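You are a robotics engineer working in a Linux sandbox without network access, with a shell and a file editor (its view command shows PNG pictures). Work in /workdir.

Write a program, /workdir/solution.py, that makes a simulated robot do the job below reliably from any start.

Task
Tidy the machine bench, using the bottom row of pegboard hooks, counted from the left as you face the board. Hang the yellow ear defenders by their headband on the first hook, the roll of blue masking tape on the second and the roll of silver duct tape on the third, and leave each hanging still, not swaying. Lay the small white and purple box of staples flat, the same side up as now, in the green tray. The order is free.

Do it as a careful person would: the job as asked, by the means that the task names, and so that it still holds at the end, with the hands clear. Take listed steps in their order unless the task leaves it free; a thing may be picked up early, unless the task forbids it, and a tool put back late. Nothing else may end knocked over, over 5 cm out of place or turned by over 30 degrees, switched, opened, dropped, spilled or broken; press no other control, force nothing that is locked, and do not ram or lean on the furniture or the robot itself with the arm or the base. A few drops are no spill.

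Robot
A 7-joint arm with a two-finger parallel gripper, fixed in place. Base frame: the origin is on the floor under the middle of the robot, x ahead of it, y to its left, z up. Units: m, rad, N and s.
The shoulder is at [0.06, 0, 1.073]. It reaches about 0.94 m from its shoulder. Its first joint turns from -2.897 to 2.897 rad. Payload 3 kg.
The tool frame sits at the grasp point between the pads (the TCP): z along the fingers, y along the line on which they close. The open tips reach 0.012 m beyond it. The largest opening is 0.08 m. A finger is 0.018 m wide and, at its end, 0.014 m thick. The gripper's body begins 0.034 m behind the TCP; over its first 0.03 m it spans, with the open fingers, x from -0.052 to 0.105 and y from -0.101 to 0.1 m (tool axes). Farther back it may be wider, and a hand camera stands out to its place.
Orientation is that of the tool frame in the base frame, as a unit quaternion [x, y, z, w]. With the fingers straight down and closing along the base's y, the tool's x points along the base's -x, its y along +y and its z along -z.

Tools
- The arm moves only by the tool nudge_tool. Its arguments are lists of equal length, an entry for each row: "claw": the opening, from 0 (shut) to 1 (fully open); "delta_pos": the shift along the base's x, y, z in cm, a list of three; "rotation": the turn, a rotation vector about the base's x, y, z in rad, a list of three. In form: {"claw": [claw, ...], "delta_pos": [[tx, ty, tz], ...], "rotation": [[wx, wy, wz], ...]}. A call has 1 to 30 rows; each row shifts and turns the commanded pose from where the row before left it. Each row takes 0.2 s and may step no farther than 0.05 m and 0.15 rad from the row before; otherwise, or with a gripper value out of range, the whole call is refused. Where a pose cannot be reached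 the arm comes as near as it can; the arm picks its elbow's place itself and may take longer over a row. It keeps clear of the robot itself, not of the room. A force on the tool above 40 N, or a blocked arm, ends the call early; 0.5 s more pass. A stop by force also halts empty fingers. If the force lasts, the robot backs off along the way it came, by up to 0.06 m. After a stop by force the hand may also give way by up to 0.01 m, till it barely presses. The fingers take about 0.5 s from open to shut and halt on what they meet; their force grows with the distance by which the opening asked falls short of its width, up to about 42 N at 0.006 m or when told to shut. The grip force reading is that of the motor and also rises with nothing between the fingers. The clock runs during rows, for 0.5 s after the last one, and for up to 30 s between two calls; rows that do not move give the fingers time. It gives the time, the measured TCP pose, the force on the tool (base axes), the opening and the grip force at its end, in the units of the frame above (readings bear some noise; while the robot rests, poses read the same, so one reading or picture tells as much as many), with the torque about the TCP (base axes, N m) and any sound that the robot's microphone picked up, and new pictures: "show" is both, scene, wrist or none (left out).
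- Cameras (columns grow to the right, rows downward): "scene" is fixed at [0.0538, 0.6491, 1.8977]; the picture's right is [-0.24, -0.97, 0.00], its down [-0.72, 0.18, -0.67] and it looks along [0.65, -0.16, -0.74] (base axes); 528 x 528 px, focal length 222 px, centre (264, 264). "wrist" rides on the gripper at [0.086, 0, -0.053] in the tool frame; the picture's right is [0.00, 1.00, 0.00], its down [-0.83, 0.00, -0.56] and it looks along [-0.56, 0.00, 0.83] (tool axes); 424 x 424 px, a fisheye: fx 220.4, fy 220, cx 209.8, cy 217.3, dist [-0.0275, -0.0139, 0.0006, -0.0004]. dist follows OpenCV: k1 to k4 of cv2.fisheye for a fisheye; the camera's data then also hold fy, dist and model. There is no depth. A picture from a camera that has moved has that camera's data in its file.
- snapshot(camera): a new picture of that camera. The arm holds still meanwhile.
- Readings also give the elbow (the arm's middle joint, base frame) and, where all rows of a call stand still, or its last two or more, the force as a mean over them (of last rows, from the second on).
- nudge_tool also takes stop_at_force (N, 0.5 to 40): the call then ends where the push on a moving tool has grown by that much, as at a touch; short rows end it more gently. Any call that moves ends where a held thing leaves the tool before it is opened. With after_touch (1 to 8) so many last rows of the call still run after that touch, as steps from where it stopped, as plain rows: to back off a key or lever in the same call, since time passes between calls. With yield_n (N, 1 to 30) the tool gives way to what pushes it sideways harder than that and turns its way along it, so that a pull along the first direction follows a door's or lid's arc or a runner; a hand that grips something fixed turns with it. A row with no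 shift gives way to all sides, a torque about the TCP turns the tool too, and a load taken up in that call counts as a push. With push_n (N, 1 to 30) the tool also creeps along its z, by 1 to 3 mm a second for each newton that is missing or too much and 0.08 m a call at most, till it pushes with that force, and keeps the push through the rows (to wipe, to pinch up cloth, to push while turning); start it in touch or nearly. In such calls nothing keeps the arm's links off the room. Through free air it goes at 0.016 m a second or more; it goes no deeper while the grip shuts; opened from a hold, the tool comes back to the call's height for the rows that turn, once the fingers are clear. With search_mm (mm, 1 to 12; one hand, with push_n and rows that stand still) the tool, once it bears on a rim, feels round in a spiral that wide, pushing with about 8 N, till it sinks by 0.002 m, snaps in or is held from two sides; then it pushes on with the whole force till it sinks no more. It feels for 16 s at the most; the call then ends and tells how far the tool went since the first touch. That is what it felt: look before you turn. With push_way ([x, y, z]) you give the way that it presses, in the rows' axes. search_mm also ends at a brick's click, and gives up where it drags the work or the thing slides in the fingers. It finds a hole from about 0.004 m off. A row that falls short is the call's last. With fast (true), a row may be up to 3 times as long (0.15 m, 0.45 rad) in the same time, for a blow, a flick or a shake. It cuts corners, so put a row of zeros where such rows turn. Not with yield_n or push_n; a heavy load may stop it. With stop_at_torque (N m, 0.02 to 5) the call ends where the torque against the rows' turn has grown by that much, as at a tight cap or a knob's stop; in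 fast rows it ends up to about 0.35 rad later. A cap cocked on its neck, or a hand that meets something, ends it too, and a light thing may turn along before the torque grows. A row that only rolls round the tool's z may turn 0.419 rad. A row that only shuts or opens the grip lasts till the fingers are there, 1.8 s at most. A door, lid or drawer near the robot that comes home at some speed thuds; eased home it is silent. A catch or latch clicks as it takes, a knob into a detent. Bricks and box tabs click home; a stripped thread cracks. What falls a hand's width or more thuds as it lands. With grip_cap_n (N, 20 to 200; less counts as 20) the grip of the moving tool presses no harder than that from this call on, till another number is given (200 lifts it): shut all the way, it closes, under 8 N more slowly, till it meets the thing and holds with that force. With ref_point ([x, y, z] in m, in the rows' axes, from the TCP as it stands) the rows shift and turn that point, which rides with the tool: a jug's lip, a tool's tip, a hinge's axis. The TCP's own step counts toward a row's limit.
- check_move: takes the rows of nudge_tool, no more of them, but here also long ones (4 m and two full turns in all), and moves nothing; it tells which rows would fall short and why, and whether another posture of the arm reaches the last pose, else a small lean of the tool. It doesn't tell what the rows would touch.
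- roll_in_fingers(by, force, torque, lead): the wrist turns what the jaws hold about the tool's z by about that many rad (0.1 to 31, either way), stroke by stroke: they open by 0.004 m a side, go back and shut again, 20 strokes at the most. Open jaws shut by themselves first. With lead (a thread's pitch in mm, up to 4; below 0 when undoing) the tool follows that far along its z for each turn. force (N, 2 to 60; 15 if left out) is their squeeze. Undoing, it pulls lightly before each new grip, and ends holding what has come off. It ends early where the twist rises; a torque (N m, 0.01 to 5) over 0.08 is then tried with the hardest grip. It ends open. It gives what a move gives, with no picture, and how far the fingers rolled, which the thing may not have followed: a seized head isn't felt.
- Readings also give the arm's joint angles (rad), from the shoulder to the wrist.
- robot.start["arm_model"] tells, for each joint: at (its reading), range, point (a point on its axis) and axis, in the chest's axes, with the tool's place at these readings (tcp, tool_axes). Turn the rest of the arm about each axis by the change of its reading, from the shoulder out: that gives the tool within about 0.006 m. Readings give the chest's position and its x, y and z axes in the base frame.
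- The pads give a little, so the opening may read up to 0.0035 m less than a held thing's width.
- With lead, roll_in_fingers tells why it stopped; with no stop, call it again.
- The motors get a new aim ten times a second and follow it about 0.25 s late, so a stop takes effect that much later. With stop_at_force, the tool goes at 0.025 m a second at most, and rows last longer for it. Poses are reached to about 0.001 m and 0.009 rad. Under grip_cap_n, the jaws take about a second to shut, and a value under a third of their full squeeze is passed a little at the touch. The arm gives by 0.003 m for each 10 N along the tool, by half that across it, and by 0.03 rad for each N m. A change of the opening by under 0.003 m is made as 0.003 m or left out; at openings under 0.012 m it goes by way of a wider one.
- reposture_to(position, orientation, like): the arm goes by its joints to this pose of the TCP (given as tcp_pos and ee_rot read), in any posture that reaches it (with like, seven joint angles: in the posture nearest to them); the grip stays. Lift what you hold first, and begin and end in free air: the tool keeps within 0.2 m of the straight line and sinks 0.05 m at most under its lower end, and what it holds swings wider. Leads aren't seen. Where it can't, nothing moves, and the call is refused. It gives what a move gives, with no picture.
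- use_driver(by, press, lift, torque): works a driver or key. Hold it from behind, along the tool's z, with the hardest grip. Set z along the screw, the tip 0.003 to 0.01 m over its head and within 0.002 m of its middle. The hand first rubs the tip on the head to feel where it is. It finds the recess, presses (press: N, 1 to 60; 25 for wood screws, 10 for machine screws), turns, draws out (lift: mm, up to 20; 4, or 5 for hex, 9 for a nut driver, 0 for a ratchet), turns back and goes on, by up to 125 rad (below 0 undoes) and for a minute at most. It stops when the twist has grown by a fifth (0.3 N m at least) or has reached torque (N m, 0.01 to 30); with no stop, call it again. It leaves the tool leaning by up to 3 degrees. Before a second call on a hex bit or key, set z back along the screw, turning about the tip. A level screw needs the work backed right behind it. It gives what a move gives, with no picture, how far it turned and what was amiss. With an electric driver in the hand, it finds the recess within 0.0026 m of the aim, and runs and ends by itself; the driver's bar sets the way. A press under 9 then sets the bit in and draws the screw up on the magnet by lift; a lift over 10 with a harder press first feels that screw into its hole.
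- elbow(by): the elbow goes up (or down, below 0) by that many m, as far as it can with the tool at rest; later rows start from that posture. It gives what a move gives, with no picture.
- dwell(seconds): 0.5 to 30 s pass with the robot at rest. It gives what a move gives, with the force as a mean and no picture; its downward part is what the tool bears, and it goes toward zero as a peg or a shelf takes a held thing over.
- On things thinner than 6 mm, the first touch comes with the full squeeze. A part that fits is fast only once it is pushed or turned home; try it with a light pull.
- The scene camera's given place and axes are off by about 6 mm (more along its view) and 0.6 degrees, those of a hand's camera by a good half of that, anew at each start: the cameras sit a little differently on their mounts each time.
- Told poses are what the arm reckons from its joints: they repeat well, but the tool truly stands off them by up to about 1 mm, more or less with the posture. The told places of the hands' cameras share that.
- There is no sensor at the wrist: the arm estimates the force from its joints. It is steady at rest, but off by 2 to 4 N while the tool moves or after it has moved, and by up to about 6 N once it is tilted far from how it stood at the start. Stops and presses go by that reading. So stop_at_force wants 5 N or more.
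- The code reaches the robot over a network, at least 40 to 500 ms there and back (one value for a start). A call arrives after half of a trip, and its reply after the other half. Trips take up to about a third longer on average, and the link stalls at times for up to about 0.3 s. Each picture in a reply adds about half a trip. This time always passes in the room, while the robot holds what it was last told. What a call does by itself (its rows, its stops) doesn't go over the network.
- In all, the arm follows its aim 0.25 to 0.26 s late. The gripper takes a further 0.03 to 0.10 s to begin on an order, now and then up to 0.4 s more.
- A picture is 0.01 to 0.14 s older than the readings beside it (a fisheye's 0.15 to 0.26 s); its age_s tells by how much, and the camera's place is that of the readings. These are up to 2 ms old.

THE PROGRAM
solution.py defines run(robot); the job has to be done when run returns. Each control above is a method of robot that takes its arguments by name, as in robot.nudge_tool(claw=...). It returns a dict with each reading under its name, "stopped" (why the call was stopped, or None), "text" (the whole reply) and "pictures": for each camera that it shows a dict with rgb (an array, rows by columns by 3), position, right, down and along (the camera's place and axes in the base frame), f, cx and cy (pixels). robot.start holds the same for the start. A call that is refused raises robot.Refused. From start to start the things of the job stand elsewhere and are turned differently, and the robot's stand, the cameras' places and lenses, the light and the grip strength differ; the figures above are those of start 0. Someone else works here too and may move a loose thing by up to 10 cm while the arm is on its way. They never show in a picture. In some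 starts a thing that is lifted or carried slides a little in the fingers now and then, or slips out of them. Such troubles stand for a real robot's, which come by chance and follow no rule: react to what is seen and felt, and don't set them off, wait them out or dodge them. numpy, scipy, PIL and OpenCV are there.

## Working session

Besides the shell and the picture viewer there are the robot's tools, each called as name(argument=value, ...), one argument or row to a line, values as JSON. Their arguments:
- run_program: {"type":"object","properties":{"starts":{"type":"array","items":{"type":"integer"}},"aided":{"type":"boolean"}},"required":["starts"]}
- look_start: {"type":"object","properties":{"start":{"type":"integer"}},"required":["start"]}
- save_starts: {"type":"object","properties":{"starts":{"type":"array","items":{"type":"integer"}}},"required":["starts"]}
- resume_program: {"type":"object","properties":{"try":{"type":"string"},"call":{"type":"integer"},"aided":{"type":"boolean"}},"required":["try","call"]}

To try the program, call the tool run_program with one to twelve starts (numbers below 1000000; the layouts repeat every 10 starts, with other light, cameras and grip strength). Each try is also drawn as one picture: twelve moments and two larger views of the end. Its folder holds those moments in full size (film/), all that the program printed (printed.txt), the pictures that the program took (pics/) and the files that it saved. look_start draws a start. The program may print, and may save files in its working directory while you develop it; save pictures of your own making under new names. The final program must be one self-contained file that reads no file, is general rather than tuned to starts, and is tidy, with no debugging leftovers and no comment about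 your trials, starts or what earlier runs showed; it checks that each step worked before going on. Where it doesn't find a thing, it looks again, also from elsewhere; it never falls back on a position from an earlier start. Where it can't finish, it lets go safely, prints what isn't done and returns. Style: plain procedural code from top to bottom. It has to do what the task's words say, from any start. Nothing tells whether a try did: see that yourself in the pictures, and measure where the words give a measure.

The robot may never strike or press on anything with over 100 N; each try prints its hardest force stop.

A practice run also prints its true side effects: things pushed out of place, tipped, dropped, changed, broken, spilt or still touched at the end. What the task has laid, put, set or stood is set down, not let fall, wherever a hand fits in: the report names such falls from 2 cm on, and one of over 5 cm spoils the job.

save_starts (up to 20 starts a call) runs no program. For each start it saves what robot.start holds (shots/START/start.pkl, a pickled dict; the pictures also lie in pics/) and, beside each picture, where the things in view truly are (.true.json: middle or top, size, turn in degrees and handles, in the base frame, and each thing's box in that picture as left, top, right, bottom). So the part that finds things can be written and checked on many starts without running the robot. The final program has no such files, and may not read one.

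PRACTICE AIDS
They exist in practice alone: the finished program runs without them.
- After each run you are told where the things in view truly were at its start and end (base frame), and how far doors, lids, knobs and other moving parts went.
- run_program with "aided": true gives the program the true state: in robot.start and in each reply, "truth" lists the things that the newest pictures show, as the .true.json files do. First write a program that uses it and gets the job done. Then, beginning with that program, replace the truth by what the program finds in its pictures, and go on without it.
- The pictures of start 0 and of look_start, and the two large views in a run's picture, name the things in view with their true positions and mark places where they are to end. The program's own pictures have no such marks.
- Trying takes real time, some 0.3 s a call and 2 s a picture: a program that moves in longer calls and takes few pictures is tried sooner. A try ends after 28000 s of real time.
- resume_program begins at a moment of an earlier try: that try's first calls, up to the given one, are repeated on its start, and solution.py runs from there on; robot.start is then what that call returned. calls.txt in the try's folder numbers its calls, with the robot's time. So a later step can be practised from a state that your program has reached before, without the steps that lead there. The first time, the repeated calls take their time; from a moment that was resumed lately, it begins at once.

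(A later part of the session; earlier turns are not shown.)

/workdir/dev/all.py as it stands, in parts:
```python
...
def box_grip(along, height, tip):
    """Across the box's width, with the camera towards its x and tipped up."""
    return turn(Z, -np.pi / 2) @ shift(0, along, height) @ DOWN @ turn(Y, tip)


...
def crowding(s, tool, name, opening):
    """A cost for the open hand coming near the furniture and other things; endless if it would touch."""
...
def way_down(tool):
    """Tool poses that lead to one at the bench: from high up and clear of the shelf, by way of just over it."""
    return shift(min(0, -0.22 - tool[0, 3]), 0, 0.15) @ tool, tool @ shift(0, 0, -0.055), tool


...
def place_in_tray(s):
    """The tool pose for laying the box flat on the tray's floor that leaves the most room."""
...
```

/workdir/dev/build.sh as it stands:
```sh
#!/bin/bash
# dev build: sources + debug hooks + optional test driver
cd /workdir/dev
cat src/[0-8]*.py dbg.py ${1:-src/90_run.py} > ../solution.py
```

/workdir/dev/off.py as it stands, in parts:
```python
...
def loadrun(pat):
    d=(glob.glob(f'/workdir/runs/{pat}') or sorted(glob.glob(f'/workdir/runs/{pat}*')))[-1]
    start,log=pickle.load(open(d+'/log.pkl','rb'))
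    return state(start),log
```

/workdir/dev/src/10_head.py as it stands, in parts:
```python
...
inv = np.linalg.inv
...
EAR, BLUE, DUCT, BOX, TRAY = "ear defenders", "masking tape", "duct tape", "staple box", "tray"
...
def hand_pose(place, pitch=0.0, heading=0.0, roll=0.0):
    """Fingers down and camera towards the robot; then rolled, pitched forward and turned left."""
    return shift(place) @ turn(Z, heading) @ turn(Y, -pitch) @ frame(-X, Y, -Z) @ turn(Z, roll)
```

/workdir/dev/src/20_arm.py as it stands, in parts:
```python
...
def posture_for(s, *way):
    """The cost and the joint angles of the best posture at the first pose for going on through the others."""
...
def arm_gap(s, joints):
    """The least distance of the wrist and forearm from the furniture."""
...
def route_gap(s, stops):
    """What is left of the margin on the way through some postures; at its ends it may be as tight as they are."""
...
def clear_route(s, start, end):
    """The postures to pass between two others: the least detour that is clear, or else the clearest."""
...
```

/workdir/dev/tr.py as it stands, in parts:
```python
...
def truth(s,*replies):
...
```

```bash
cd /workdir/dev; cat src/60_work.py
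```

```text
# ---------------------------------------------------------------- taking a thing

DOWN = frame(Y, X, -Z)  # a tool that points along a thing's -z and closes along its x


def lies_right(name, pose):
    """Whether a thing lies well enough to be taken straight to its place."""
    return pose[2, 2] > 0.7 if name == BOX else abs(pose[2, 2]) > 0.6


def box_grip(along, height, tip):
    """Across the box's width, with the camera towards its x and tipped up."""
    return turn(Z, -np.pi / 2) @ shift(0, along, height) @ DOWN @ turn(Y, tip)


def carrying_grips(s, name):
    """The ways to take a thing to its place: a cost, the tool's pose in the thing's frame, the width held."""
    if name == BOX:  # best with the camera tipped up, clear of the tray's rim
        return [((45 * along) ** 2 + 200 * (height - 0.005) + cost + 2 * (along > 0 >= tip),
                 turn(Z, spin) @ box_grip(along, height, tip), 0.039)
                for spin in (0, np.pi) for along in (0, -0.015, 0.015, -0.03, 0.03) for height in (0.005, 0.01)
                for tip, cost in ((0.17, 0), (0.33, 0.3), (0, 0.4), (0.5, 0.8), (-0.2, 1.5))]
    if name == EAR:  # by one cup, so that the headband stays free
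        grips = [(roll, shift(0.038 * side, 0.02, 0.016) @ DOWN @ turn(Z, roll))
                 for side in (1, -1) for roll in (0, np.pi)]
        spins, width = [0], 0.05
    else:  # a roll, by its wall
        radius, height, width = (0.047, 0.004, 0.018) if name == BLUE else (0.0478, 0.017, 0.0195)
        # A little tipped, the wrist need not pass through its straight posture; more, it reaches nearer the robot.
        grips = [(4 * (tip > 0.3), shift(radius * side, 0, height) @ DOWN @ turn(Y, tip))
                 for side in (1, -1) for tip in ((0, 0.45) if name == BLUE else (0.28, 0, 0.45))]
        spins = np.arange(24) * np.pi / 12
    grips = [(cost + 0.5 * best_spin(s, name, inv(grip))[0], grip) for cost, grip in grips]
    return [(cost, turn(Z, spin) @ grip, width) for cost, grip in grips for spin in spins]


def righting_grips(pose):
    """The ways to take the box when it has tumbled, best at one end and steeply tipped; in the same form."""
    grips, on_end = [], abs(pose[2, 0]) > 0.7
    for quarter in range(4):
        width, top = (0.024, 0.013) if quarter % 2 else (0.039, 0.007)
        for spin in (0, np.pi):
            face = turn(X, quarter * np.pi / 2) @ turn(Z, spin)
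            for cost, along, tip in ((0, -0.03, 0.75), (1, -0.034, 0.55), (12, 0, 0.17), (13, -0.03, 0.17)):
                grips.append((cost + 8 * (on_end and quarter > 0), face @ box_grip(along, top, tip), width))
    return [grip for grip in grips if points_down(pose @ grip[1])]


def crowding(s, tool, name, opening):
    """A cost for the open hand coming near the furniture and other things; endless if it would touch."""
    hand = np.vstack([moved(pose, hand_points(opening)) for pose in way_down(tool)])
    others = [moved(inv(tool) @ pose, SHAPES[other].points) for other, pose in s.places.items() if other != name]
    gaps = np.r_[[box_gaps(hand_boxes(opening), points).min() for points in others],
                 box_gaps(FURNITURE, hand).min(axis=0)]
    if gaps.min() < 0 or hand[:, 2].min() < BENCH_TOP + 0.001:
        return np.inf
    tried = sum(distance(tool, old) < 0.02 and np.linalg.norm(turn_between(tool, old)) < 0.4 for old in s.blocked)
    return np.sum(np.maximum(0.045 / (gaps + 0.003) - 1.2, 0)) + 4 * tried


def way_down(tool):
    """Tool poses that lead to one at the bench: from high up and clear of the shelf, by way of just over it."""
    return shift(min(0, -0.22 - tool[0, 3]), 0, 0.15) @ tool, tool @ shift(0, 0, -0.055), tool


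def room_round(s, name, pose):
    """How far a thing in this pose would lie from the furniture and the other things, seen from above."""
    outline = moved(pose, SHAPES[name].points[::7])
    gaps = [cdist(outline[:, :2], moved(place, SHAPES[other].points[::5])[:, :2]).min()
            for other, place in s.places.items() if other != name]
    return min([box_gaps(FURNITURE, outline * [1, 1, 0] + BENCH_TOP * Z).min(), *gaps])


def push_ways(s, name):
    """The ways to push a thing to open bench, with their costs and the best first; broadside if it stands on edge."""
    pose, ways = s.places[name], []
    for heading in np.arange(16) * np.pi / 8:
        way = moved(turn(Z, heading), X)
        rooms = [room_round(s, name, shift(length * way) @ pose) for length in np.linspace(0, PUSH_LENGTH, 5)]
        if min(rooms) > min(rooms[0], 0.01) - 0.002:
            cost = 20 * np.linalg.norm((pose[:3, 3] + PUSH_LENGTH * way)[:2] - BENCH_MIDDLE)
            ways.append((cost + 60 * max(0, 0.06 - rooms[-1]) + 8 * (np.hypot(*pose[:2, 2]) - abs(way @ pose[:3, 2])), way))
    return sorted(ways, key=lambda way: way[0])


def pushing_poses(outline, tool, way):
    """The poses on a line through a tool pose from which the shut fingertips are first to meet an outline."""
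    backs = np.arange(-0.05, 0.15, 0.008)
    points = moved(inv(tool), outline) + backs[:, None, None] * (way @ tool[:3, :3])
    gaps = box_gaps(hand_boxes(0), points.reshape(-1, 3)).reshape(len(backs), len(outline), -1).min(axis=1)
    return [shift(-back * way) @ tool for back, here, ahead in zip(backs[2:], gaps[2:], gaps)
            if here.min() > 0.005 and ahead[0] < 0 < ahead[2:].min()]


def pushes(s, name):
    """The ways to push a thing with shut fingers: a cost, the tool's pose, no opening and the tool's shift."""
    outline, options = moved(s.places[name], SHAPES[name].points), []
    bottom, top = outline[:, 2].min(), outline[:, 2].max()
    heights = np.arange(bottom + 0.02, top, 0.02)[-2 if top - bottom > 0.09 else 0:]  # a tall thing is to tip over
    for cost, way in push_ways(s, name):
        push = (PUSH_LENGTH + 0.01) * way
        for aside, height in product([0, -0.02, 0.02, -0.04, 0.04, -0.08, 0.08], heights):
            place = s.places[name][:2, 3] + aside * np.cross(Z, way)[:2]
            for pitch, roll in product([0, 0.35, 0.7, -0.4, -0.75], np.arange(8) * np.pi / 4):
                for tool in pushing_poses(outline, hand_pose([*place, height], pitch, 0, roll), way):
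                    tight = max(crowding(s, pose, name, 0) for pose in (tool, shift(push) @ tool))
                    options.append((12 + cost + tight + 50 * abs(aside) + abs(pitch), tool, 0, push))
        if sum(option[0] < 20 + cost for option in options) > 50:
            break
    return options


def cheapest(s, options, limit=np.inf):
    """Of some (cost, tool pose, ...) at the bench, the best one with the arm's posture counted in, or None."""
    best = None
    for option in sorted(options, key=lambda option: option[0]):
        cost, tool = option[:2]
        if cost >= limit:
            break
        twist = np.linalg.norm(turn_between(tool_pose(s), tool))
        cost += posture_for(s, *way_down(tool))[0] + (0.3 if s.held else 0.1) * twist
        limit, best = (cost, option[1:]) if cost < limit else (limit, best)
    DEBUG("  cheapest", round(limit, 2), best and ("tool x", best[0][:3, 0], "z", best[0][:3, 2], "at", best[0][:3, 3], best[1:]))
    return best


def choose_approach(s, name):
    """The tool's pose in a thing's frame and the fingers' opening; and a push, where there is no good grip."""
    if name != BOX and s.places[name][2, 2] < 0:
        s.places[name] = s.places[name] @ turn(Y, np.pi)  # both sides are alike
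    pose = s.places[name]
    grips = carrying_grips(s, name) if lies_right(name, pose) else righting_grips(pose) if name == BOX else []
    options = [(cost + crowding(s, pose @ grip, name, width + SLACK[name]), pose @ grip, width + SLACK[name], None)
               for cost, grip, width in grips]
    best = cheapest(s, options, 14) or cheapest(s, options + pushes(s, name))
    if best is None:
        raise RuntimeError(f"there is no room for the hand at the {name}")
    return inv(pose) @ best[0], *best[1:]


def approach(s, name):
    """Bring the fingers to a thing, looking again on the way in case it has been moved.

    Returns the push that is planned from there, if any.
    """
    for _ in range(5):
        grip, opening, push = choose_approach(s, name)
        travel(s, *way_down(s.places[name] @ grip))
        set_fingers(s, opening)
        if look_again(s, name) > 0.012:
            continue
        high, low, _ = way_down(s.places[name] @ grip)
        clear = glide(s, low, touch=8)
        level_view = low[2, 0] < -0.45  # there a pale thing can't be told from the walls behind it
        if not clear or level_view or look_again(s, name) < 0.012:
            break
        glide(s, high, step=0.02)
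        look_again(s, name)
    else:
        raise RuntimeError(f"the {name} was not seen twice in one place")
    _, low, tool = way_down(s.places[name] @ grip)
    if clear:
        glide(s, low, tool, touch=8)
    if distance(tool_pose(s), tool) > 0.005:
        s.blocked.append(tool)
        raise RuntimeError(f"the hand met something on its way to the {name}")
    return push


def push_along(s, name, push):
    """Shift the tool, and with it the thing before the fingers, and rise."""
    tool = tool_pose(s)
    del s.places[name]
    if not glide(s, shift(push) @ tool, touch=12):
        s.blocked.append(tool)
    high, low, clear = way_down(shift(-0.06 * push) @ tool_pose(s))
    glide(s, clear, low, high, step=0.015)


def pick_up(s, name):
    """Shut the fingers on the thing between them and lift it."""
    tool, opening = tool_pose(s), s.opening
    set_fingers(s, 0)
    if abs(s.reply["width"] + SLACK[name] - opening) > 0.006:
        s.blocked.append(tool)
        set_fingers(s, opening)
        raise RuntimeError(f"could not take hold of the {name}")
    s.taken_from = s.places.pop(name)
    s.held, s.in_hand = name, inv(tool) @ s.taken_from
    if not glide(s, *way_down(tool)[1::-1], step=0.015):
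        raise RuntimeError(f"the {name} could not be lifted")


def let_go(s, gap):
    """Open the fingers by a little more than what they hold."""
    s.held = None
    set_fingers(s, min(0.08, s.reply["width"] + gap))


# ---------------------------------------------------------------- hanging a thing up

def hanging_pose(s, name):
    out, under = SEAT[name]
    return shift(s.hooks[name] - out * X - under * Z) @ frame(-Y, Z, -X)


def way_onto_hook(s, name, in_hand, spin):
    """Tool poses for a held thing: before its hook, in over the tip, and just over and under its seat."""
    seated = hanging_pose(s, name) @ turn(Z, spin) @ inv(in_hand)
    aside = 0.005 * np.sign(seated[1, 3] - s.hooks[name][1])  # keeps the inner finger from the hook
    return (shift(SEAT[name][0] - 0.16, aside, 0.034) @ seated, shift(-0.003, aside, 0.034) @ seated,
            shift(0, 0, 0.012) @ seated, shift(0, 0, -0.012) @ seated)


def best_spin(s, name, in_hand):
    """The cost of hanging a thing so held, and its turn about the hook: a roll is held at its left or right."""
    side = np.arctan2(*inv(in_hand)[1::-1, 3])
    best = (np.inf, 0)
    for off in [0] if name == EAR else [0, 0.3, -0.3]:
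        for spin in [0] if name == EAR else [off - side, off - side + np.pi]:
            way = way_onto_hook(s, name, in_hand, spin)
            gap = box_gaps(FURNITURE, moved(way[-1], hand_points(0.04))).min()
            if best[0] > 0.7 and gap > 0.003:
                best = min(best, (posture_for(s, *way)[0] + abs(off) + 150 * max(0, 0.015 - gap), spin))
    return best


def hang(s, name):
    """Thread the held thing over its hook, lower it until the hook bears it, let go and draw back."""
    place = (tool_pose(s) @ s.in_hand)[:3, 3]
    above_middle = np.clip(place, (-0.42, -0.52, 1.28), (-0.33, -0.38, 1.28))
    if not glide(s, shift(above_middle - place) @ tool_pose(s), step=0.02):
        raise RuntimeError(f"the {name} could not be lifted")
    _, spin = best_spin(s, name, s.in_hand)
    for _ in range(4):
        travel(s, *way_onto_hook(s, name, s.in_hand, spin))
        check_in_hand(s)
        before, inside, over, under = way_onto_hook(s, name, s.in_hand, spin)
        if glide(s, before) and glide(s, inside, over, touch=8) and not glide(s, under, step=0.003, touch=5):
            break
        glide(s, inside, before, step=0.015)
    else:
        raise RuntimeError(f"could not get the {name} onto the hook")
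    DEBUG("  seated", (tool_pose(s) @ s.in_hand)[:3, 3] - hanging_pose(s, name)[:3, 3])
    let_go(s, 0.014)
    glide(s, tool_pose(s) @ shift(0, 0, -0.05), step=0.008)
    glide(s, shift(-0.22 - tool_pose(s)[0, 3], 0, 0) @ tool_pose(s))
    wait_till_still(s, name)


def seen_on_hook(s, name, hunch):
    """The pose in which a new picture shows a thing on its hook, or None."""
    view = look(s)
    pose = refine(s, [view], name, hunch, range(6) if name == EAR else (0, 1, 2, 5), step=0.004)
    score = likeness(s, [view], name, pose)
    DEBUG("  hanging", name, round(score, 2), (pose - hanging_pose(s, name))[:3, 3], turn_between(hanging_pose(s, name), pose))
    return pose if score > 0.4 and distance(pose, hanging_pose(s, name)) < 0.035 else None


def wait_till_still(s, name):
    """Watch a thing on its hook until it no longer sways."""
    for _ in range(8):
        seen = [hanging_pose(s, name)]
        for _ in range(3):
            seen.append(seen_on_hook(s, name, seen[-1]))
            if seen[-1] is None:
                raise RuntimeError(f"the {name} did not stay on the hook")
        if np.ptp([pose[1, 3] for pose in seen[1:]]) < 0.0008:
            return
        s.reply = s.robot.dwell(seconds=8)
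    raise RuntimeError(f"the {name} does not come to rest")


# ---------------------------------------------------------------- setting a thing down

def set_down(s, tool, gap):
    """Lower the held thing until it is borne at about the given tool pose, let go and rise."""
    high, low, _ = way_down(tool)
    travel(s, high, low, tool)
    borne = (glide(s, low, shift(0, 0, 0.012) @ tool, touch=8)
             and not glide(s, shift(0, 0, -0.015) @ tool, step=0.003, touch=5))
    DEBUG("  set down", borne, tool_pose(s)[:3, 3] - tool[:3, 3])
    if borne:
        let_go(s, gap)
    else:
        s.blocked.append(tool)
    glide(s, tool_pose(s) @ shift(0, 0, -0.045), high, step=0.015)
    return borne


def place_in_tray(s):
    """The tool pose for laying the box flat on the tray's floor that leaves the most room."""
    tools = [s.places[TRAY] @ shift(place) @ turn(Z, heading) @ inv(s.in_hand)
             for heading in (0, -0.3, 0.3, np.pi, np.pi - 0.3, np.pi + 0.3)
             for place in grid([0, -0.012, 0.012, -0.024, 0.024], [0, -0.018, 0.018], [-0.0195])]
    off_middle = [(inv(s.places[TRAY]) @ tool @ s.in_hand)[0, 3] for tool in tools]
    best = cheapest(s, [(crowding(s, tool, BOX, 0.055) + (50 * off) ** 2, tool) for tool, off in zip(tools, off_middle)])
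    if best is None:
        raise RuntimeError("there is no room for the hand in the tray")
    return best[0]


def lay_in_tray(s):
    for _ in range(5):
        travel(s, *way_down(place_in_tray(s)))
        check_in_hand(s)
        if look_again(s, TRAY) < 0.02:
            tool = place_in_tray(s)
            if set_down(s, tool, SLACK[BOX]):
                break
    else:
        raise RuntimeError("could not set the staple box down in the tray")
    s.places[BOX] = tool @ s.in_hand
    look_again(s, BOX)
    if not lies_in_tray(s):
        raise RuntimeError("the staple box does not lie flat in the tray")


def lies_in_tray(s):
    pose = inv(s.places[TRAY]) @ s.places[BOX]
    return pose[2, 2] > 0.97 and np.all(np.abs(moved(pose, SHAPES[BOX].points)) < [0.105, 0.155, 0.045])


def turn_box(s):
    """Put the tumbled box down in the bench's middle, as it should lie or a step nearer to that."""
    check_in_hand(s)
    options = []
    for cost, lie in [(0, FLAT), (10, ON_END), (10, inv(ON_END))] + [(20, turn(X, k * np.pi / 2)) for k in (1, 2, 3)]:
        for x, y, heading in grid([-0.26, -0.33, -0.40, -0.47], [-0.36, -0.43, -0.50, -0.57], np.arange(8) * np.pi / 4):
            pose = shift(x, y, 0) @ turn(Z, heading) @ resting(BOX, lie, BENCH_TOP)
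            tool, room = pose @ inv(s.in_hand), min(0.1, room_round(s, BOX, pose))
            if points_down(tool) and room > 0.015:
                next_tool = pose @ box_grip(0, 0.005, 0.17) if cost == 0 else pose @ righting_grips(pose)[0][1]
                next_cost = min(8, posture_for(s, *way_down(next_tool))[0] + crowding(s, next_tool, BOX, 0.055))
                options.append((cost + 40 * (0.1 - room) + crowding(s, tool, BOX, 0.07) + next_cost, tool))
    best = cheapest(s, options)
    if best is None or not set_down(s, best[0], 0.025):
        raise RuntimeError("could not turn the staple box")
```

```bash
cd /workdir/dev; cat src/90_run.py dbg.py; cat t34.py t40.py off.py
```

```text
# ---------------------------------------------------------------- the job

def put_away(s, name):
    """Take a thing to its place. One that has tumbled or lies in a tight spot is laid better first."""
    wanted = {name, TRAY} if name == BOX else {name}
    for _ in range(6):
        if wanted - set(s.places) or wanted & s.doubtful:
            survey(s, wanted)
        if wanted - set(s.places):
            raise RuntimeError(f"could not find the {' and the '.join(wanted - set(s.places))}")
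        push = approach(s, name)
        if push is not None:
            push_along(s, name, push)
            continue
        pick_up(s, name)
        if lies_right(name, s.taken_from):
            return lay_in_tray(s) if name == BOX else hang(s, name)
        turn_box(s)
    raise RuntimeError(f"the {name} could not be laid ready")


def back_off(s):
    """After trouble: back away, and put down what is still held where it was taken from."""
    here = tool_pose(s)
    here = here @ shift(0, 0, -np.clip(0.985 - here[2, 3], 0, 0.07) if points_down(here) else -0.05)
    glide(s, here, shift(min(0, -0.22 - here[0, 3]), 0, max(0, 1.06 - here[2, 3])) @ here, step=0.015)
    if s.held:
        high, low, tool = way_down(s.taken_from @ inv(s.in_hand))
        travel(s, high, low, tool)
        glide(s, low, shift(0, 0, -0.03) @ tool, step=0.005, touch=6)
        let_go(s, 0.02)
        glide(s, low, high, step=0.015)


def check_hooks(s):
    """Look along the hooks: what hangs there is done, and what does not is still to do."""
    travel(s, hand_pose((-0.30, -0.32, 1.47), 1.0))
    for name in SEAT:
        hangs = seen_on_hook(s, name, hanging_pose(s, name)) is not None
        if hangs and name in s.to_do:
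            wait_till_still(s, name)
            s.to_do.remove(name)
        elif not hangs and name not in s.to_do:
            s.to_do.append(name)


def run(robot):
    s = SimpleNamespace(robot=robot, reply=robot.start, base=np.eye(4), mount=np.eye(4), knows_room=False,
                        opening=0.08, held=None, places={}, doubtful=set(), blocked=[], undisturbed=True, label_up=1,
                        to_do=[EAR, DUCT, BLUE, BOX])
    s.white = np.median(robot.start["pictures"]["wrist"]["rgb"][388:408, 170:250].reshape(-1, 3), axis=0) + 2
    try:
        s.hooks = find_hooks(s)
    except (RuntimeError, robot.Refused) as trouble:
        print(f"Nothing is done: {trouble}.")
        return
    failures = dict.fromkeys(s.to_do, 0)
    while s.to_do and min(failures[name] for name in s.to_do) < 12:
        name = min(s.to_do, key=lambda name: failures[name] // 3)
        try:
            if not s.undisturbed and not s.places:
                back_off(s)
                if name in SEAT:
                    check_hooks(s)
            if name in s.to_do:
                put_away(s, name)
                s.to_do.remove(name)
                DEBUG("DONE", name)
            if not s.to_do:
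                check_hooks(s)
        except (RuntimeError, robot.Refused) as trouble:
            print(f"Trouble: {trouble}.")
            DEBUG("TROUBLE", trouble)
            failures[name] += 1
            s.undisturbed, s.places = False, {}
    for _ in range(3 if s.to_do else 0):
        try:
            back_off(s)
            break
        except (RuntimeError, robot.Refused) as trouble:
            print(f"Trouble: {trouble}.")
    SAVE(s)
    print("Not done: " + ", ".join(s.to_do) + "." if s.to_do else "All is done.")
import pickle, sys
np.set_printoptions(precision=4, suppress=True, linewidth=200)
LOG = []; VERBOSE = True
def SAVE(s):
    pickle.dump((s.robot.start, LOG), open('log.pkl', 'wb'))
_out = open('debug.txt', 'w') if __name__ != 'off' else sys.stdout
def DEBUG(*a): print(*a, file=_out, flush=True)
def TRACE(s, what):
    r = s.reply
    LOG.append(dict(r, base=s.base.copy(), mount=s.mount.copy(), held=s.held, in_hand=getattr(s,'in_hand',None), what=what))
    DEBUG(f"#{len(LOG)} t{r['t']:.0f} {what}{' pic' if r.get('pictures') else ''}", tool_pose(s)[:3, 3], 'q', np.round(r['joint angles'], 2).tolist(), 'F', r['ft_force'], 'w', r['width'], (r['stopped'] or '')[:90])
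# plan pick + hang/lay for every logged layout, with routes
from tr import *
import off
off.DEBUG=lambda *a:None
def cr(s,a,b):
    try: return clear_route(s,a,b)
    except RuntimeError: return []
for run in sys.argv[1:]:
    s,log=loadrun(run); s.base=log[-1]['base']; s.mount=log[-1]['mount']; s.reply=log[21]
    s.hooks={EAR:np.array([0,-0.075,1.503]),BLUE:np.array([0,-0.329,1.503]),DUCT:np.array([0,-0.5576,1.503])}
    s.places=truth(s,*log[14:22]); print(run)
    def at(q):
        T=inv(s.base)@arm_chain(s,q)[0]; s.reply=dict(s.reply,tcp_pos=T[:3,3],ee_rot=Rotation.from_matrix(T[:3,:3]).as_quat()); s.reply['joint angles']=q
    def go(*way):
        c,end=posture_for(s,*way); start=np.array(s.reply['joint angles'])
        r=cr(s,start,end); at(end); return f'q{end.round(1).tolist()} via{len(r)} {route_gap(s,[start,*r,end]):.3f}'
    for name in (EAR,DUCT,BLUE,BOX):
        t0=time.time(); s.held=None
        grip,width,final=choose_approach(s,name); tool=s.places[name]@grip
        a=go(*way_down(tool)); s.held,s.in_hand=name,inv(grip); s.places.pop(name)
        if name==BOX: T=place_in_tray(s); b=go(*way_down(T))+str(T[:3,0].round(2))+str([round(box_gaps(FURNITURE[7:],moved(w,hand_points(0.055))).min(),3) for w in way_down(T)])
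        else:
            go(shift(np.array([-0.38,-0.45,1.28])-tool[:3,3])@tool) if posture_for(s,shift(np.array([-0.38,-0.45,1.28])-tool[:3,3])@tool)[1] is not None else 0
            b=go(*way_onto_hook(s,name,s.in_hand,best_spin(s,name,s.in_hand)[1]))
        print(' ',name[:4],final,'z',grip[2,2].round(2),a,'|',b.replace('np.float64',''),round(time.time()-t0))
# survey routes for the four stands
from tr import *
import off; off.DEBUG=lambda *a:None
for run in ('017_start40','018_start1','018_start2','018_start4'):
    s,log=loadrun(run); s.base=log[-1]['base']; s.mount=log[-1]['mount']; q=np.array(log[14]['joint angles']); out=[]
    for spot in [(-0.46, -0.56, 1.17), (-0.46, -0.30, 1.17), (-0.275, -0.27, 1.17), (-0.275, -0.53, 1.17),(-0.40, -0.66, 1.18), (-0.52, -0.72, 1.15), (-0.52, -0.84, 1.15),(-0.54, -0.62, 1.15), (-0.52, -0.40, 1.13), (-0.36, -0.20, 1.13), (-0.24, -0.40, 1.12),(-0.22, -0.50, 1.13), (-0.22, -0.66, 1.15),(-0.46, -0.56, 1.17)]:
        c,e=posture_for(s,hand_pose(spot,-0.28))
        if e is None: out.append('X'); continue
        try: r=clear_route(s,q,e); out.append(f'{c:.1f}/{len(r)}/{route_gap(s,[q,*r,e]):.3f}/{arm_gap(s,e):.3f}')
        except RuntimeError: out.append('NOWAY')
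        q=e
    print(run,' '.join(out))
# offline harness: load sources
import glob, pickle, sys, time
src=''.join(open(f).read() for f in sorted(glob.glob('/workdir/dev/src/[0-9]*.py')))+open('/workdir/dev/dbg.py').read()
exec(compile(src,'all.py','exec'))
open('/workdir/dev/all.py','w').write(src)
class FakeRobot:
    class Refused(Exception): pass
    def __init__(self,start): self.start=start
def state(start):
    s=SimpleNamespace(robot=FakeRobot(start),reply=start,base=np.eye(4),mount=np.eye(4),opening=0.08,held=None,knows_room=True,places={},doubtful=set(),label_up=1,undisturbed=True,blocked=[])
    s.white=np.median(start['pictures']['wrist']['rgb'][388:408,170:250].reshape(-1,3),axis=0)+2
    return s
def loadrun(pat):
    d=(glob.glob(f'/workdir/runs/{pat}') or sorted(glob.glob(f'/workdir/runs/{pat}*')))[-1]
    start,log=pickle.load(open(d+'/log.pkl','rb'))
    return state(start),log
```

```bash
cd /workdir/dev; ./build.sh; cat tr.py; ls /workdir/runs | tail -30; cat story.py seg.sh
```

```text
from off import *
NAMES={'ear defenders':EAR,'masking tape':BLUE,'duct tape':DUCT,'staple box':BOX,'offcuts tray':TRAY}
def truth(s,*replies):
    out={}
    for r in replies:
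      for t in r.get('truth',[]):
        if t['name'] in NAMES and 'centre' in t and t['centre'][2]<1.1:
            n=NAMES[t['name']]
            P=s.base@shift(t['centre'])@turn(Z,np.radians(t['yaw']))
            if n==EAR: P=P@shift(0,-0.044,0)@turn(X,-0.2)
            if n==TRAY: P=P@turn(Z,np.pi/2)
            out[n]=P
    return out
def surveys():
    for d in sorted(glob.glob('/workdir/runs/012_*')):
        s,log=loadrun(d.split('/')[-1]); s.base=log[-1]['base']; s.mount=log[-1]['mount']
        L=[l for l in log if l.get('pictures')][-4:]
        yield d.split('/')[-1],s,[wrist_view(s,l) for l in L],truth(s,*L)
def pics(pat='01[34]_*'):
    for d in sorted(glob.glob('/workdir/runs/'+pat)):
        if not glob.glob(d+'/log.pkl'): continue
        s,log=loadrun(d.split('/')[-1]); s.base=log[-1]['base']; s.mount=log[-1]['mount']
        for i,l in enumerate(log):
            if l.get('pictures') and np.allclose(l['base'],s.base):
                s.reply=l; yield d.split('/')[-1],i,s,l,wrist_view(s,l)
def share(s,v,name,P):
    colours(s,v); px=project(s,v,moved(P,SHAPES[name].points)); return sample(v.seen,px).mean()
015_start17
015_start18
015_start19
015_start6
016_start17
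016_start19
016_start22
016_start25
016_start27
016_start28
017_start22
017_start25
017_start27
017_start31
017_start33
017_start34
017_start36
017_start40
018_start0
018_start1
018_start2
018_start3
018_start4
018_start5
019_start10
019_start11
019_start12
019_start7
019_start8
019_start9
# per run: the events, with true poses at each survey
from tr import *
import re
for d in sorted(glob.glob('/workdir/runs/'+sys.argv[1])):
    print('==',d.split('/')[-1])
    s,log=loadrun(d.split('/')[-1]); s.base=log[-1]['base']; n=0; last={}
    for line in open(d+'/debug.txt'):
        m=re.match(r'#(\d+)',line)
        if m:
            n=int(m[1])
            for t in log[n-1].get('truth',[]) if log[n-1].get('pictures') else []:
                if t['name'] in NAMES and 'centre' in t and t['centre'][2]<1.0 and NAMES[t['name']] not in (TRAY,log[n-1]['held']):
                    c=moved(s.base,t['centre']); key=(t['tilt'],*c.round(2))
                    o=last.get(t['name'])
                    if o is not None and (abs(o[0]-key[0])>5 or np.abs(np.subtract(o[1:],key[1:])).max()>0.015): print('    true',n,t['name'],c.round(3),'tilt',t['tilt'])
                    last[t['name']]=key
            if 'passed its limit' in line: print('  ',line.strip()[:200])
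        elif re.search(r'SCATTERED|TROUBLE|DONE|scatter trouble|cheapest.*array\(\[.*\]\)\)\)$|survey.*: (np.float\d+\()?0\.[0-5]',line) : print('  ',n,re.sub(r'np.float\d+|array','',line.strip())[:170])
#!/bin/bash
# seg.sh RUN from to [width]
awk "/^#$2 /,/^#$3 /" /workdir/runs/$1/debug.txt | sed 's/np.float[0-9]*//g; s/array//g; s/ q \[[^]]*\]//; s/ F \[[^]]*\]//; s/reposture \[[^]]*\]/rep/; s/  */ /g' | grep -v -E '^ route . gap [0-9]' | cut -c1-${4:-170}
```

```bash
cd /workdir/dev; cat > t41.py <<'E'
from tr import *
import off; off.DEBUG=lambda *a:None
for run in ('017_start40','018_start1','018_start2','018_start4'):
    s,log=loadrun(run); s.base=log[-1]['base']; s.mount=log[-1]['mount']; q0=posture_for(s,hand_pose((-0.52,-0.72,1.15),-0.28))[1]; out=[]
    for spot in [(-0.52,-0.80,1.15),(-0.56,-0.80,1.15),(-0.58,-0.82,1.15),(-0.60,-0.84,1.15),(-0.25,-0.5,1.13),(-0.25,-0.66,1.15),(-0.24,-0.64,1.15)]:
        c,e=posture_for(s,hand_pose(spot,-0.28))
        if e is None: out.append('X'); continue
        try: r=clear_route(s,q0,e); out.append(f'{c:.1f}/{len(r)}/{route_gap(s,[q0,*r,e]):.3f}/{arm_gap(s,e):.3f}')
        except RuntimeError: out.append('NOWAY')
    print(run,' '.join(out))
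E
python t41.py
```

```text
017_start40 0.1/0/-0.015/0.029 0.1/0/0.003/0.065 0.1/1/-0.008/0.078 0.1/1/0.005/0.080 0.0/1/0.005/0.038 0.0/1/0.003/0.041 0.0/1/-0.003/0.031
018_start1 0.1/0/-0.015/0.029 0.1/0/0.003/0.065 0.1/1/-0.007/0.078 0.1/1/0.005/0.080 0.0/1/0.001/0.038 X X
018_start2 0.1/0/-0.015/0.029 0.1/0/0.003/0.065 0.1/1/-0.008/0.078 0.1/1/0.005/0.080 0.0/1/0.005/0.038 0.0/1/0.003/0.041 0.0/1/-0.003/0.031
018_start4 0.1/0/-0.015/0.030 0.1/0/0.003/0.065 0.1/1/-0.008/0.078 0.1/1/0.005/0.080 0.0/1/0.005/0.038 0.0/1/0.003/0.041 0.0/1/-0.003/0.031
```

```bash
cd /workdir/dev; cat > t42.py <<'E'
# for each stand: which box grips allow the tray
from tr import *
import off; off.DEBUG=lambda *a:None
for run in ('017_start40','018_start1','018_start2','018_start4'):
    s,log=loadrun(run); s.base=log[-1]['base']; s.mount=log[-1]['mount']; s.reply=log[21]
    s.places={TRAY:truth(s,*log[14:22])[TRAY]}; print(run, s.places[TRAY][:3,3].round(3), s.places[TRAY][:3,0].round(2)); s.held=BOX
    for along in (0,-0.03,0.03):
      for tip in (0.17,0.33,0,0.5,-0.2):
        s.in_hand=inv(box_grip(along,0.005,tip))
        try:
            T=place_in_tray(s); c,q=posture_for(s,*way_down(T))
            print('  ',along,tip,'x',T[:3,0].round(2),'at',T[:3,3].round(3),round(c,1),round(crowding(s,T,BOX,0.055),1),q.round(1))
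        except RuntimeError: print('  ',along,tip,'NONE')
E
python t42.py
```

```text
017_start40 [-0.486 -0.813  0.96 ] [-1.  0.  0.]
   0 0.17 x [0.94 0.29 0.17] at [-0.498 -0.795  0.946] 0.9 4.7 [-0.1 -0.2 -0.   2.3  0.2  1.   1.9]
   0 0.33 x [0.9  0.28 0.32] at [-0.486 -0.795  0.946] 0.5 4.8 [-0.1 -0.2 -0.   2.3  0.4  1.   1.8]
   0 0 x [-1.  0.  0.] at [-0.462 -0.795  0.946] 0.1 6.0 [ 0.  -0.1 -0.   2.1 -0.   1.1 -0.8]
   0 0.5 x [ 0.88 -0.    0.48] at [-0.486 -0.795  0.946] 1.0 7.7 [-0.1 -0.3 -0.   2.4  0.6  0.8  1.9]
   0 -0.2 x [-0.98  0.   -0.2 ] at [-0.462 -0.795  0.946] 0.1 9.1 [-0.  -0.2 -0.   2.2  0.2  0.9 -0.9]
   -0.03 0.17 x [0.94 0.29 0.17] at [-0.503 -0.804  0.946] 0.8 4.7 [-0.1 -0.2 -0.   2.3  0.2  1.   1.9]
   -0.03 0.33 x [0.9  0.28 0.32] at [-0.491 -0.804  0.946] 0.5 5.0 [-0.1 -0.2 -0.   2.3  0.4  1.   1.7]
   -0.03 0 x [0.96 0.29 0.  ] at [-0.515 -0.804  0.946] 1.1 4.9 [-0.1 -0.2 -0.   2.2 -0.   1.1  2. ]
   -0.03 0.5 x [ 0.88 -0.    0.48] at [-0.492 -0.795  0.946] 1.0 8.3 [-0.1 -0.3 -0.   2.4  0.6  0.8  1.9]
   -0.03 -0.2 x [-0.98  0.   -0.2 ] at [-0.456 -0.795  0.946] 0.1 7.4 [ 0.  -0.2 -0.   2.2  0.2  0.9 -0.9]
   0.03 0.17 x [-0.94 -0.29  0.17] at [-0.503 -0.804  0.946] 0.3 9.1 [-0.  -0.1  0.   2.1 -0.2  1.2 -1. ]
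   0.03 0.33 x [-0.9  -0.28  0.32] at [-0.527 -0.804  0.946] 0.2 6.1 [-0.  -0.1  0.   2.1 -0.3  1.3 -1. ]
   0.03 0 NONE
   0.03 0.5 x [-0.84 -0.26  0.48] at [-0.539 -0.804  0.946] 0.2 5.9 [ 0.  -0.1  0.   2.1 -0.4  1.4 -0.9]
   0.03 -0.2 NONE
018_start1 [-0.489 -0.813  0.96 ] [-1.  0.  0.]
   0 0.17 x [0.94 0.29 0.17] at [-0.501 -0.795  0.946] 0.7 4.7 [-0.9  0.1 -0.   2.   0.2  1.1  1.8]
   0 0.33 x [0.9  0.28 0.32] at [-0.489 -0.795  0.946] 0.4 4.8 [-0.9  0.1 -0.   2.   0.4  1.   1.7]
   0 0 x [-1.  0.  0.] at [-0.465 -0.795  0.946] 0.0 5.9 [-0.9  0.2  0.   1.8 -0.   1.2 -0.8]
   0 0.5 x [ 0.88 -0.    0.48] at [-0.489 -0.795  0.946] 0.8 7.6 [-0.9 -0.  -0.   2.1  0.6  0.8  1.8]
   0 -0.2 x [-0.98  0.   -0.2 ] at [-0.465 -0.795  0.946] 0.1 9.1 [-0.8  0.1 -0.   1.9  0.2  1.  -1. ]
   -0.03 0.17 x [0.94 0.29 0.17] at [-0.505 -0.804  0.946] 0.6 4.6 [-0.9  0.1 -0.   1.9  0.2  1.1  1.8]
   -0.03 0.33 x [0.9  0.28 0.32] at [-0.493 -0.804  0.946] 0.3 4.9 [-0.9  0.1 -0.   2.   0.4  1.   1.7]
   -0.03 0 x [0.96 0.29 0.  ] at [-0.517 -0.804  0.946] 0.9 4.7 [-0.9  0.1 -0.   1.9  0.   1.2  1.9]
   -0.03 0.5 x [ 0.88 -0.    0.48] at [-0.495 -0.795  0.946] 0.8 8.1 [-0.9 -0.  -0.   2.1  0.6  0.8  1.8]
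   -0.03 -0.2 x [-0.98  0.   -0.2 ] at [-0.459 -0.795  0.946] 0.1 7.3 [-0.8  0.1 -0.   1.9  0.2  1.  -1. ]
   0.03 0.17 x [-0.94 -0.29  0.17] at [-0.505 -0.804  0.946] 0.2 8.8 [-0.8  0.1 -0.   1.8 -0.2  1.3 -1.1]
   0.03 0.33 x [-0.9  -0.28  0.32] at [-0.517 -0.804  0.946] 0.4 6.0 [-0.8  0.2 -0.   1.8 -0.3  1.3 -1. ]
   0.03 0 NONE
   0.03 0.5 x [-0.84 -0.26  0.48] at [-0.541 -0.804  0.946] 0.2 5.8 [-0.8  0.2  0.   1.8 -0.4  1.4 -1. ]
   0.03 -0.2 NONE
018_start2 [-0.488 -0.813  0.96 ] [-1.  0.  0.]
   0 0.17 x [0.94 0.29 0.17] at [-0.5   -0.795  0.946] 1.0 4.7 [-0.  -0.3  0.   2.4  0.2  1.   2. ]
   0 0.33 x [0.9  0.28 0.32] at [-0.488 -0.795  0.946] 0.7 4.8 [-0.  -0.3 -0.   2.4  0.4  0.9  1.8]
   0 0 x [-1.  0.  0.] at [-0.464 -0.795  0.946] 0.0 5.9 [ 0.1 -0.2  0.   2.2  0.   1.1 -0.7]
   0 0.5 x [ 0.88 -0.    0.48] at [-0.488 -0.795  0.946] 1.3 7.6 [ 0.  -0.4 -0.   2.6  0.5  0.7  2. ]
   0 -0.2 x [-0.98  0.   -0.2 ] at [-0.464 -0.795  0.946] 0.1 9.0 [ 0.1 -0.3 -0.   2.4  0.2  0.9 -0.8]
   -0.03 0.17 x [0.94 0.29 0.17] at [-0.505 -0.804  0.946] 1.0 4.6 [-0.  -0.3 -0.   2.4  0.2  1.   1.9]
   -0.03 0.33 x [0.9  0.28 0.32] at [-0.493 -0.804  0.946] 0.7 4.9 [-0.  -0.3 -0.   2.4  0.4  1.   1.8]
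   -0.03 0 x [-1.  0.  0.] at [-0.458 -0.795  0.946] 0.3 6.2 [ 0.1 -0.2 -0.   2.2 -0.   1.1 -0.7]
   -0.03 0.5 x [ 0.88 -0.    0.48] at [-0.494 -0.795  0.946] 1.3 8.1 [ 0.  -0.4 -0.1  2.6  0.5  0.7  2. ]
   -0.03 -0.2 x [-0.98  0.   -0.2 ] at [-0.458 -0.795  0.946] 0.1 7.3 [ 0.1 -0.3 -0.   2.3  0.2  0.9 -0.8]
   0.03 0.17 x [-0.94 -0.29  0.17] at [-0.505 -0.804  0.946] 0.2 8.9 [ 0.  -0.2  0.   2.3 -0.1  1.2 -1. ]
   0.03 0.33 x [-0.9  -0.28  0.32] at [-0.517 -0.804  0.946] 0.4 6.0 [ 0.1 -0.2  0.   2.2 -0.3  1.3 -0.9]
   0.03 0 NONE
   0.03 0.5 x [-0.84 -0.26  0.48] at [-0.541 -0.804  0.946] 0.2 5.8 [ 0.1 -0.2  0.   2.2 -0.4  1.4 -0.8]
   0.03 -0.2 NONE
018_start4 [-0.487 -0.813  0.96 ] [-1. -0.  0.]
   0 0.17 x [0.94 0.29 0.17] at [-0.499 -0.795  0.946] 1.0 4.7 [-0.8 -0.4 -0.   2.4  0.2  1.   1.9]
   0 0.33 x [0.9  0.28 0.32] at [-0.487 -0.795  0.946] 0.7 4.8 [-0.8 -0.4 -0.   2.5  0.3  1.   1.8]
   0 0 x [-1. -0.  0.] at [-0.463 -0.795  0.946] 0.0 5.9 [-0.7 -0.3 -0.   2.3 -0.   1.1 -0.7]
   0 0.5 x [0.88 0.   0.48] at [-0.487 -0.795  0.946] 1.3 7.7 [-0.8 -0.5 -0.1  2.6  0.5  0.7  2. ]
   0 -0.2 x [-0.98 -0.   -0.2 ] at [-0.463 -0.795  0.946] 0.1 9.0 [-0.7 -0.3 -0.   2.4  0.2  0.9 -0.8]
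   -0.03 0.17 x [0.94 0.29 0.17] at [-0.504 -0.804  0.946] 1.0 4.7 [-0.8 -0.4 -0.   2.4  0.2  1.   1.9]
   -0.03 0.33 x [0.9  0.28 0.32] at [-0.492 -0.804  0.946] 0.7 4.9 [-0.8 -0.4 -0.   2.5  0.3  1.   1.8]
   -0.03 0 x [-1. -0.  0.] at [-0.457 -0.795  0.946] 0.4 6.2 [-0.7 -0.3 -0.   2.3 -0.   1.1 -0.7]
   -0.03 0.5 x [0.88 0.   0.48] at [-0.493 -0.795  0.946] 1.4 8.2 [-0.7 -0.5 -0.1  2.6  0.5  0.7  2. ]
   -0.03 -0.2 x [-0.98 -0.   -0.2 ] at [-0.457 -0.795  0.946] 0.1 7.3 [-0.7 -0.3 -0.   2.4  0.2  0.9 -0.8]
   0.03 0.17 x [-0.94 -0.29  0.17] at [-0.504 -0.804  0.946] 0.2 8.9 [-0.7 -0.3 -0.   2.3 -0.2  1.2 -1. ]
   0.03 0.33 x [-0.9  -0.28  0.32] at [-0.516 -0.804  0.946] 0.4 6.1 [-0.7 -0.3  0.   2.3 -0.3  1.3 -0.9]
   0.03 0 NONE
   0.03 0.5 x [-0.84 -0.26  0.48] at [-0.54  -0.804  0.946] 0.2 5.8 [-0.7 -0.2  0.   2.3 -0.4  1.4 -0.8]
   0.03 -0.2 NONE
```

```bash
cd /workdir/runs; for d in 01[6-9]_*; do echo -n "$d: "; grep -B12 'set down True' $d/debug.txt | grep -E 'cheapest|tool x' | tail -1 | sed 's/np.float[0-9]*//g; s/array//g; s/  */ /g' | cut -c1-170; echo; done | grep -v '^$'; grep -A0 -B3 'set down True' 017_start40/debug.txt | cut -c1-200
```

```text
016_start17:  cheapest 5.42 tool x [-0.9416 -0.2913 0.1692] z [-0.1616 -0.05 -0.9856] at [-0.4747 -0.7937 0.9455]
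016_start19:  cheapest 9.84 tool x [0.8776 0. 0.4794] z [ 0.4794 0. -0.8776] at [-0.4954 -0.8305 0.9455]
016_start22:  cheapest 5.77 tool x [-0.9384 -0.2903 0.1876] z [-0.1793 -0.0554 -0.9822] at [-0.4711 -0.79 0.9448]
016_start25: 
016_start27: 
016_start28:  cheapest 5.73 tool x [-0.9395 -0.2906 0.1815] z [-0.1734 -0.0536 -0.9834] at [-0.4755 -0.7963 0.9448]
017_start22:  cheapest 6.14 tool x [0.9416 0.2913 0.1692] z [ 0.1616 0.05 -0.9856] at [-0.4985 -0.7952 0.9455]
017_start25:  cheapest 6.18 tool x [0.9435 0.2919 0.1568] z [ 0.1498 0.0464 -0.9876] at [-0.4989 -0.7949 0.9455]
017_start27:  cheapest 5.2 tool x [0.9416 0.2913 0.1692] z [ 0.1616 0.05 -0.9856] at [-0.5022 -0.8003 0.9455]
017_start31:  cheapest 5.72 tool x [0.9397 0.2971 0.1692] z [ 0.1613 0.051 -0.9856] at [-0.4996 -0.795 0.9455]
017_start33:  cheapest 4.98 tool x [0.8703 0.2692 0.4123] z [ 0.3939 0.1218 -0.911 ] at [-0.4889 -0.799 0.9483]
017_start34:  cheapest 6.96 tool x [-0.9998 0. 0.0187] z [-0.0187 0. -0.9998] at [-0.4623 -0.7964 0.9451]
017_start36:  cheapest 5.81 tool x [0.9462 0.2927 0.1383] z [ 0.1321 0.0409 -0.9904] at [-0.4999 -0.7953 0.947 ]
017_start40:  cheapest 8.97 tool x [-0.9855 0.0123 0.1692] z [-0.1692 0.0021 -0.9856] at [-0.5038 -0.7965 0.9455]
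018_start0:  cheapest 6.87 ('tool x', ([0.9566, 0.2829, 0.0699]), 'z', ([ 0.0671, 0.0198, -0.9976]), 'at', ([-0.5109, -0.7972, 0.9463]), ())
018_start1:  cheapest 5.71 ('tool x', ([0.9416, 0.2913, 0.1692]), 'z', ([ 0.1616, 0.05 , -0.9856]), 'at', ([-0.501 , -0.7971, 0.9455]), ())
018_start2:  cheapest 5.02 ('tool x', ([0.9348, 0.2892, 0.206 ]), 'z', ([ 0.1968, 0.0609, -0.9785]), 'at', ([-0.4991, -0.7957, 0.9474]), ())
018_start3:  cheapest 5.92 ('tool x', ([0.9416, 0.2913, 0.1692]), 'z', ([ 0.1616, 0.05 , -0.9856]), 'at', ([-0.4995, -0.7952, 0.9455]), ())
018_start4:  cheapest 6.54 ('tool x', ([-1. , 0. , 0.0062]), 'z', ([-0.0062, 0. , -1. ]), 'at', ([-0.462 , -0.796 , 0.9455]), ())
018_start5:  cheapest 5.63 ('tool x', ([0.9076, 0.2807, 0.3122]), 'z', ([ 0.2982, 0.0923, -0.95 ]), 'at', ([-0.4848, -0.7941, 0.9444]), ())
019_start10:  cheapest 9.0 ('tool x', ([-0.9857, -0.0129, 0.1677]), 'z', ([-0.1677, -0.0029, -0.9858]), 'at', ([-0.5054, -0.7997, 0.9455]), ())
019_start11: 
019_start12:  cheapest 6.24 ('tool x', ([-0.9957, -0.0069, -0.0919]), 'z', ([ 0.0919, -0.0003, -0.9958]), 'at', ([-0.4631, -0.7973, 0.9485]), ())
019_start7:  cheapest 6.58 ('tool x', ([0.9582, 0.2305, 0.1692]), 'z', ([ 0.1646, 0.0394, -0.9856]), 'at', ([-0.4994, -0.8081, 0.9455]), ())
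019_start8:  cheapest 10.78 ('tool x', ([ 0.6438, 0.0039, -0.7652]), 'z', ([-0.7652, -0.0003, -0.6438]), 'at', ([-0.3851, -0.4288, 0.9598]), ())
019_start9:  cheapest 5.34 ('tool x', ([0.9049, 0.2799, 0.3206]), 'z', ([ 0.305 , 0.0989, -0.9472]), 'at', ([-0.4869, -0.7956, 0.9452]), ())
#103 t274 nudge [-0.504  -0.7965  1.096 ] q [0.28, -0.13, -0.27, 2.13, -0.16, 1.26, -0.7] F [-0.2, 0.6, -1.2] w 0.0397 
#104 t280 nudge [-0.504  -0.796   0.9571] q [0.26, 0.04, -0.27, 2.31, -0.14, 0.91, -0.68] F [1.1, 0.1, -1.4] w 0.0397 
#105 t282 nudge [-0.5035 -0.797   0.9457] q [0.26, 0.07, -0.27, 2.32, -0.13, 0.88, -0.7] F [0.3, 0.6, 0.8] w 0.0397 stopped in row 6: the force on the tool changed by as much as was asked; the command
  set down True [ 0.0002 -0.0005  0.0002]
```

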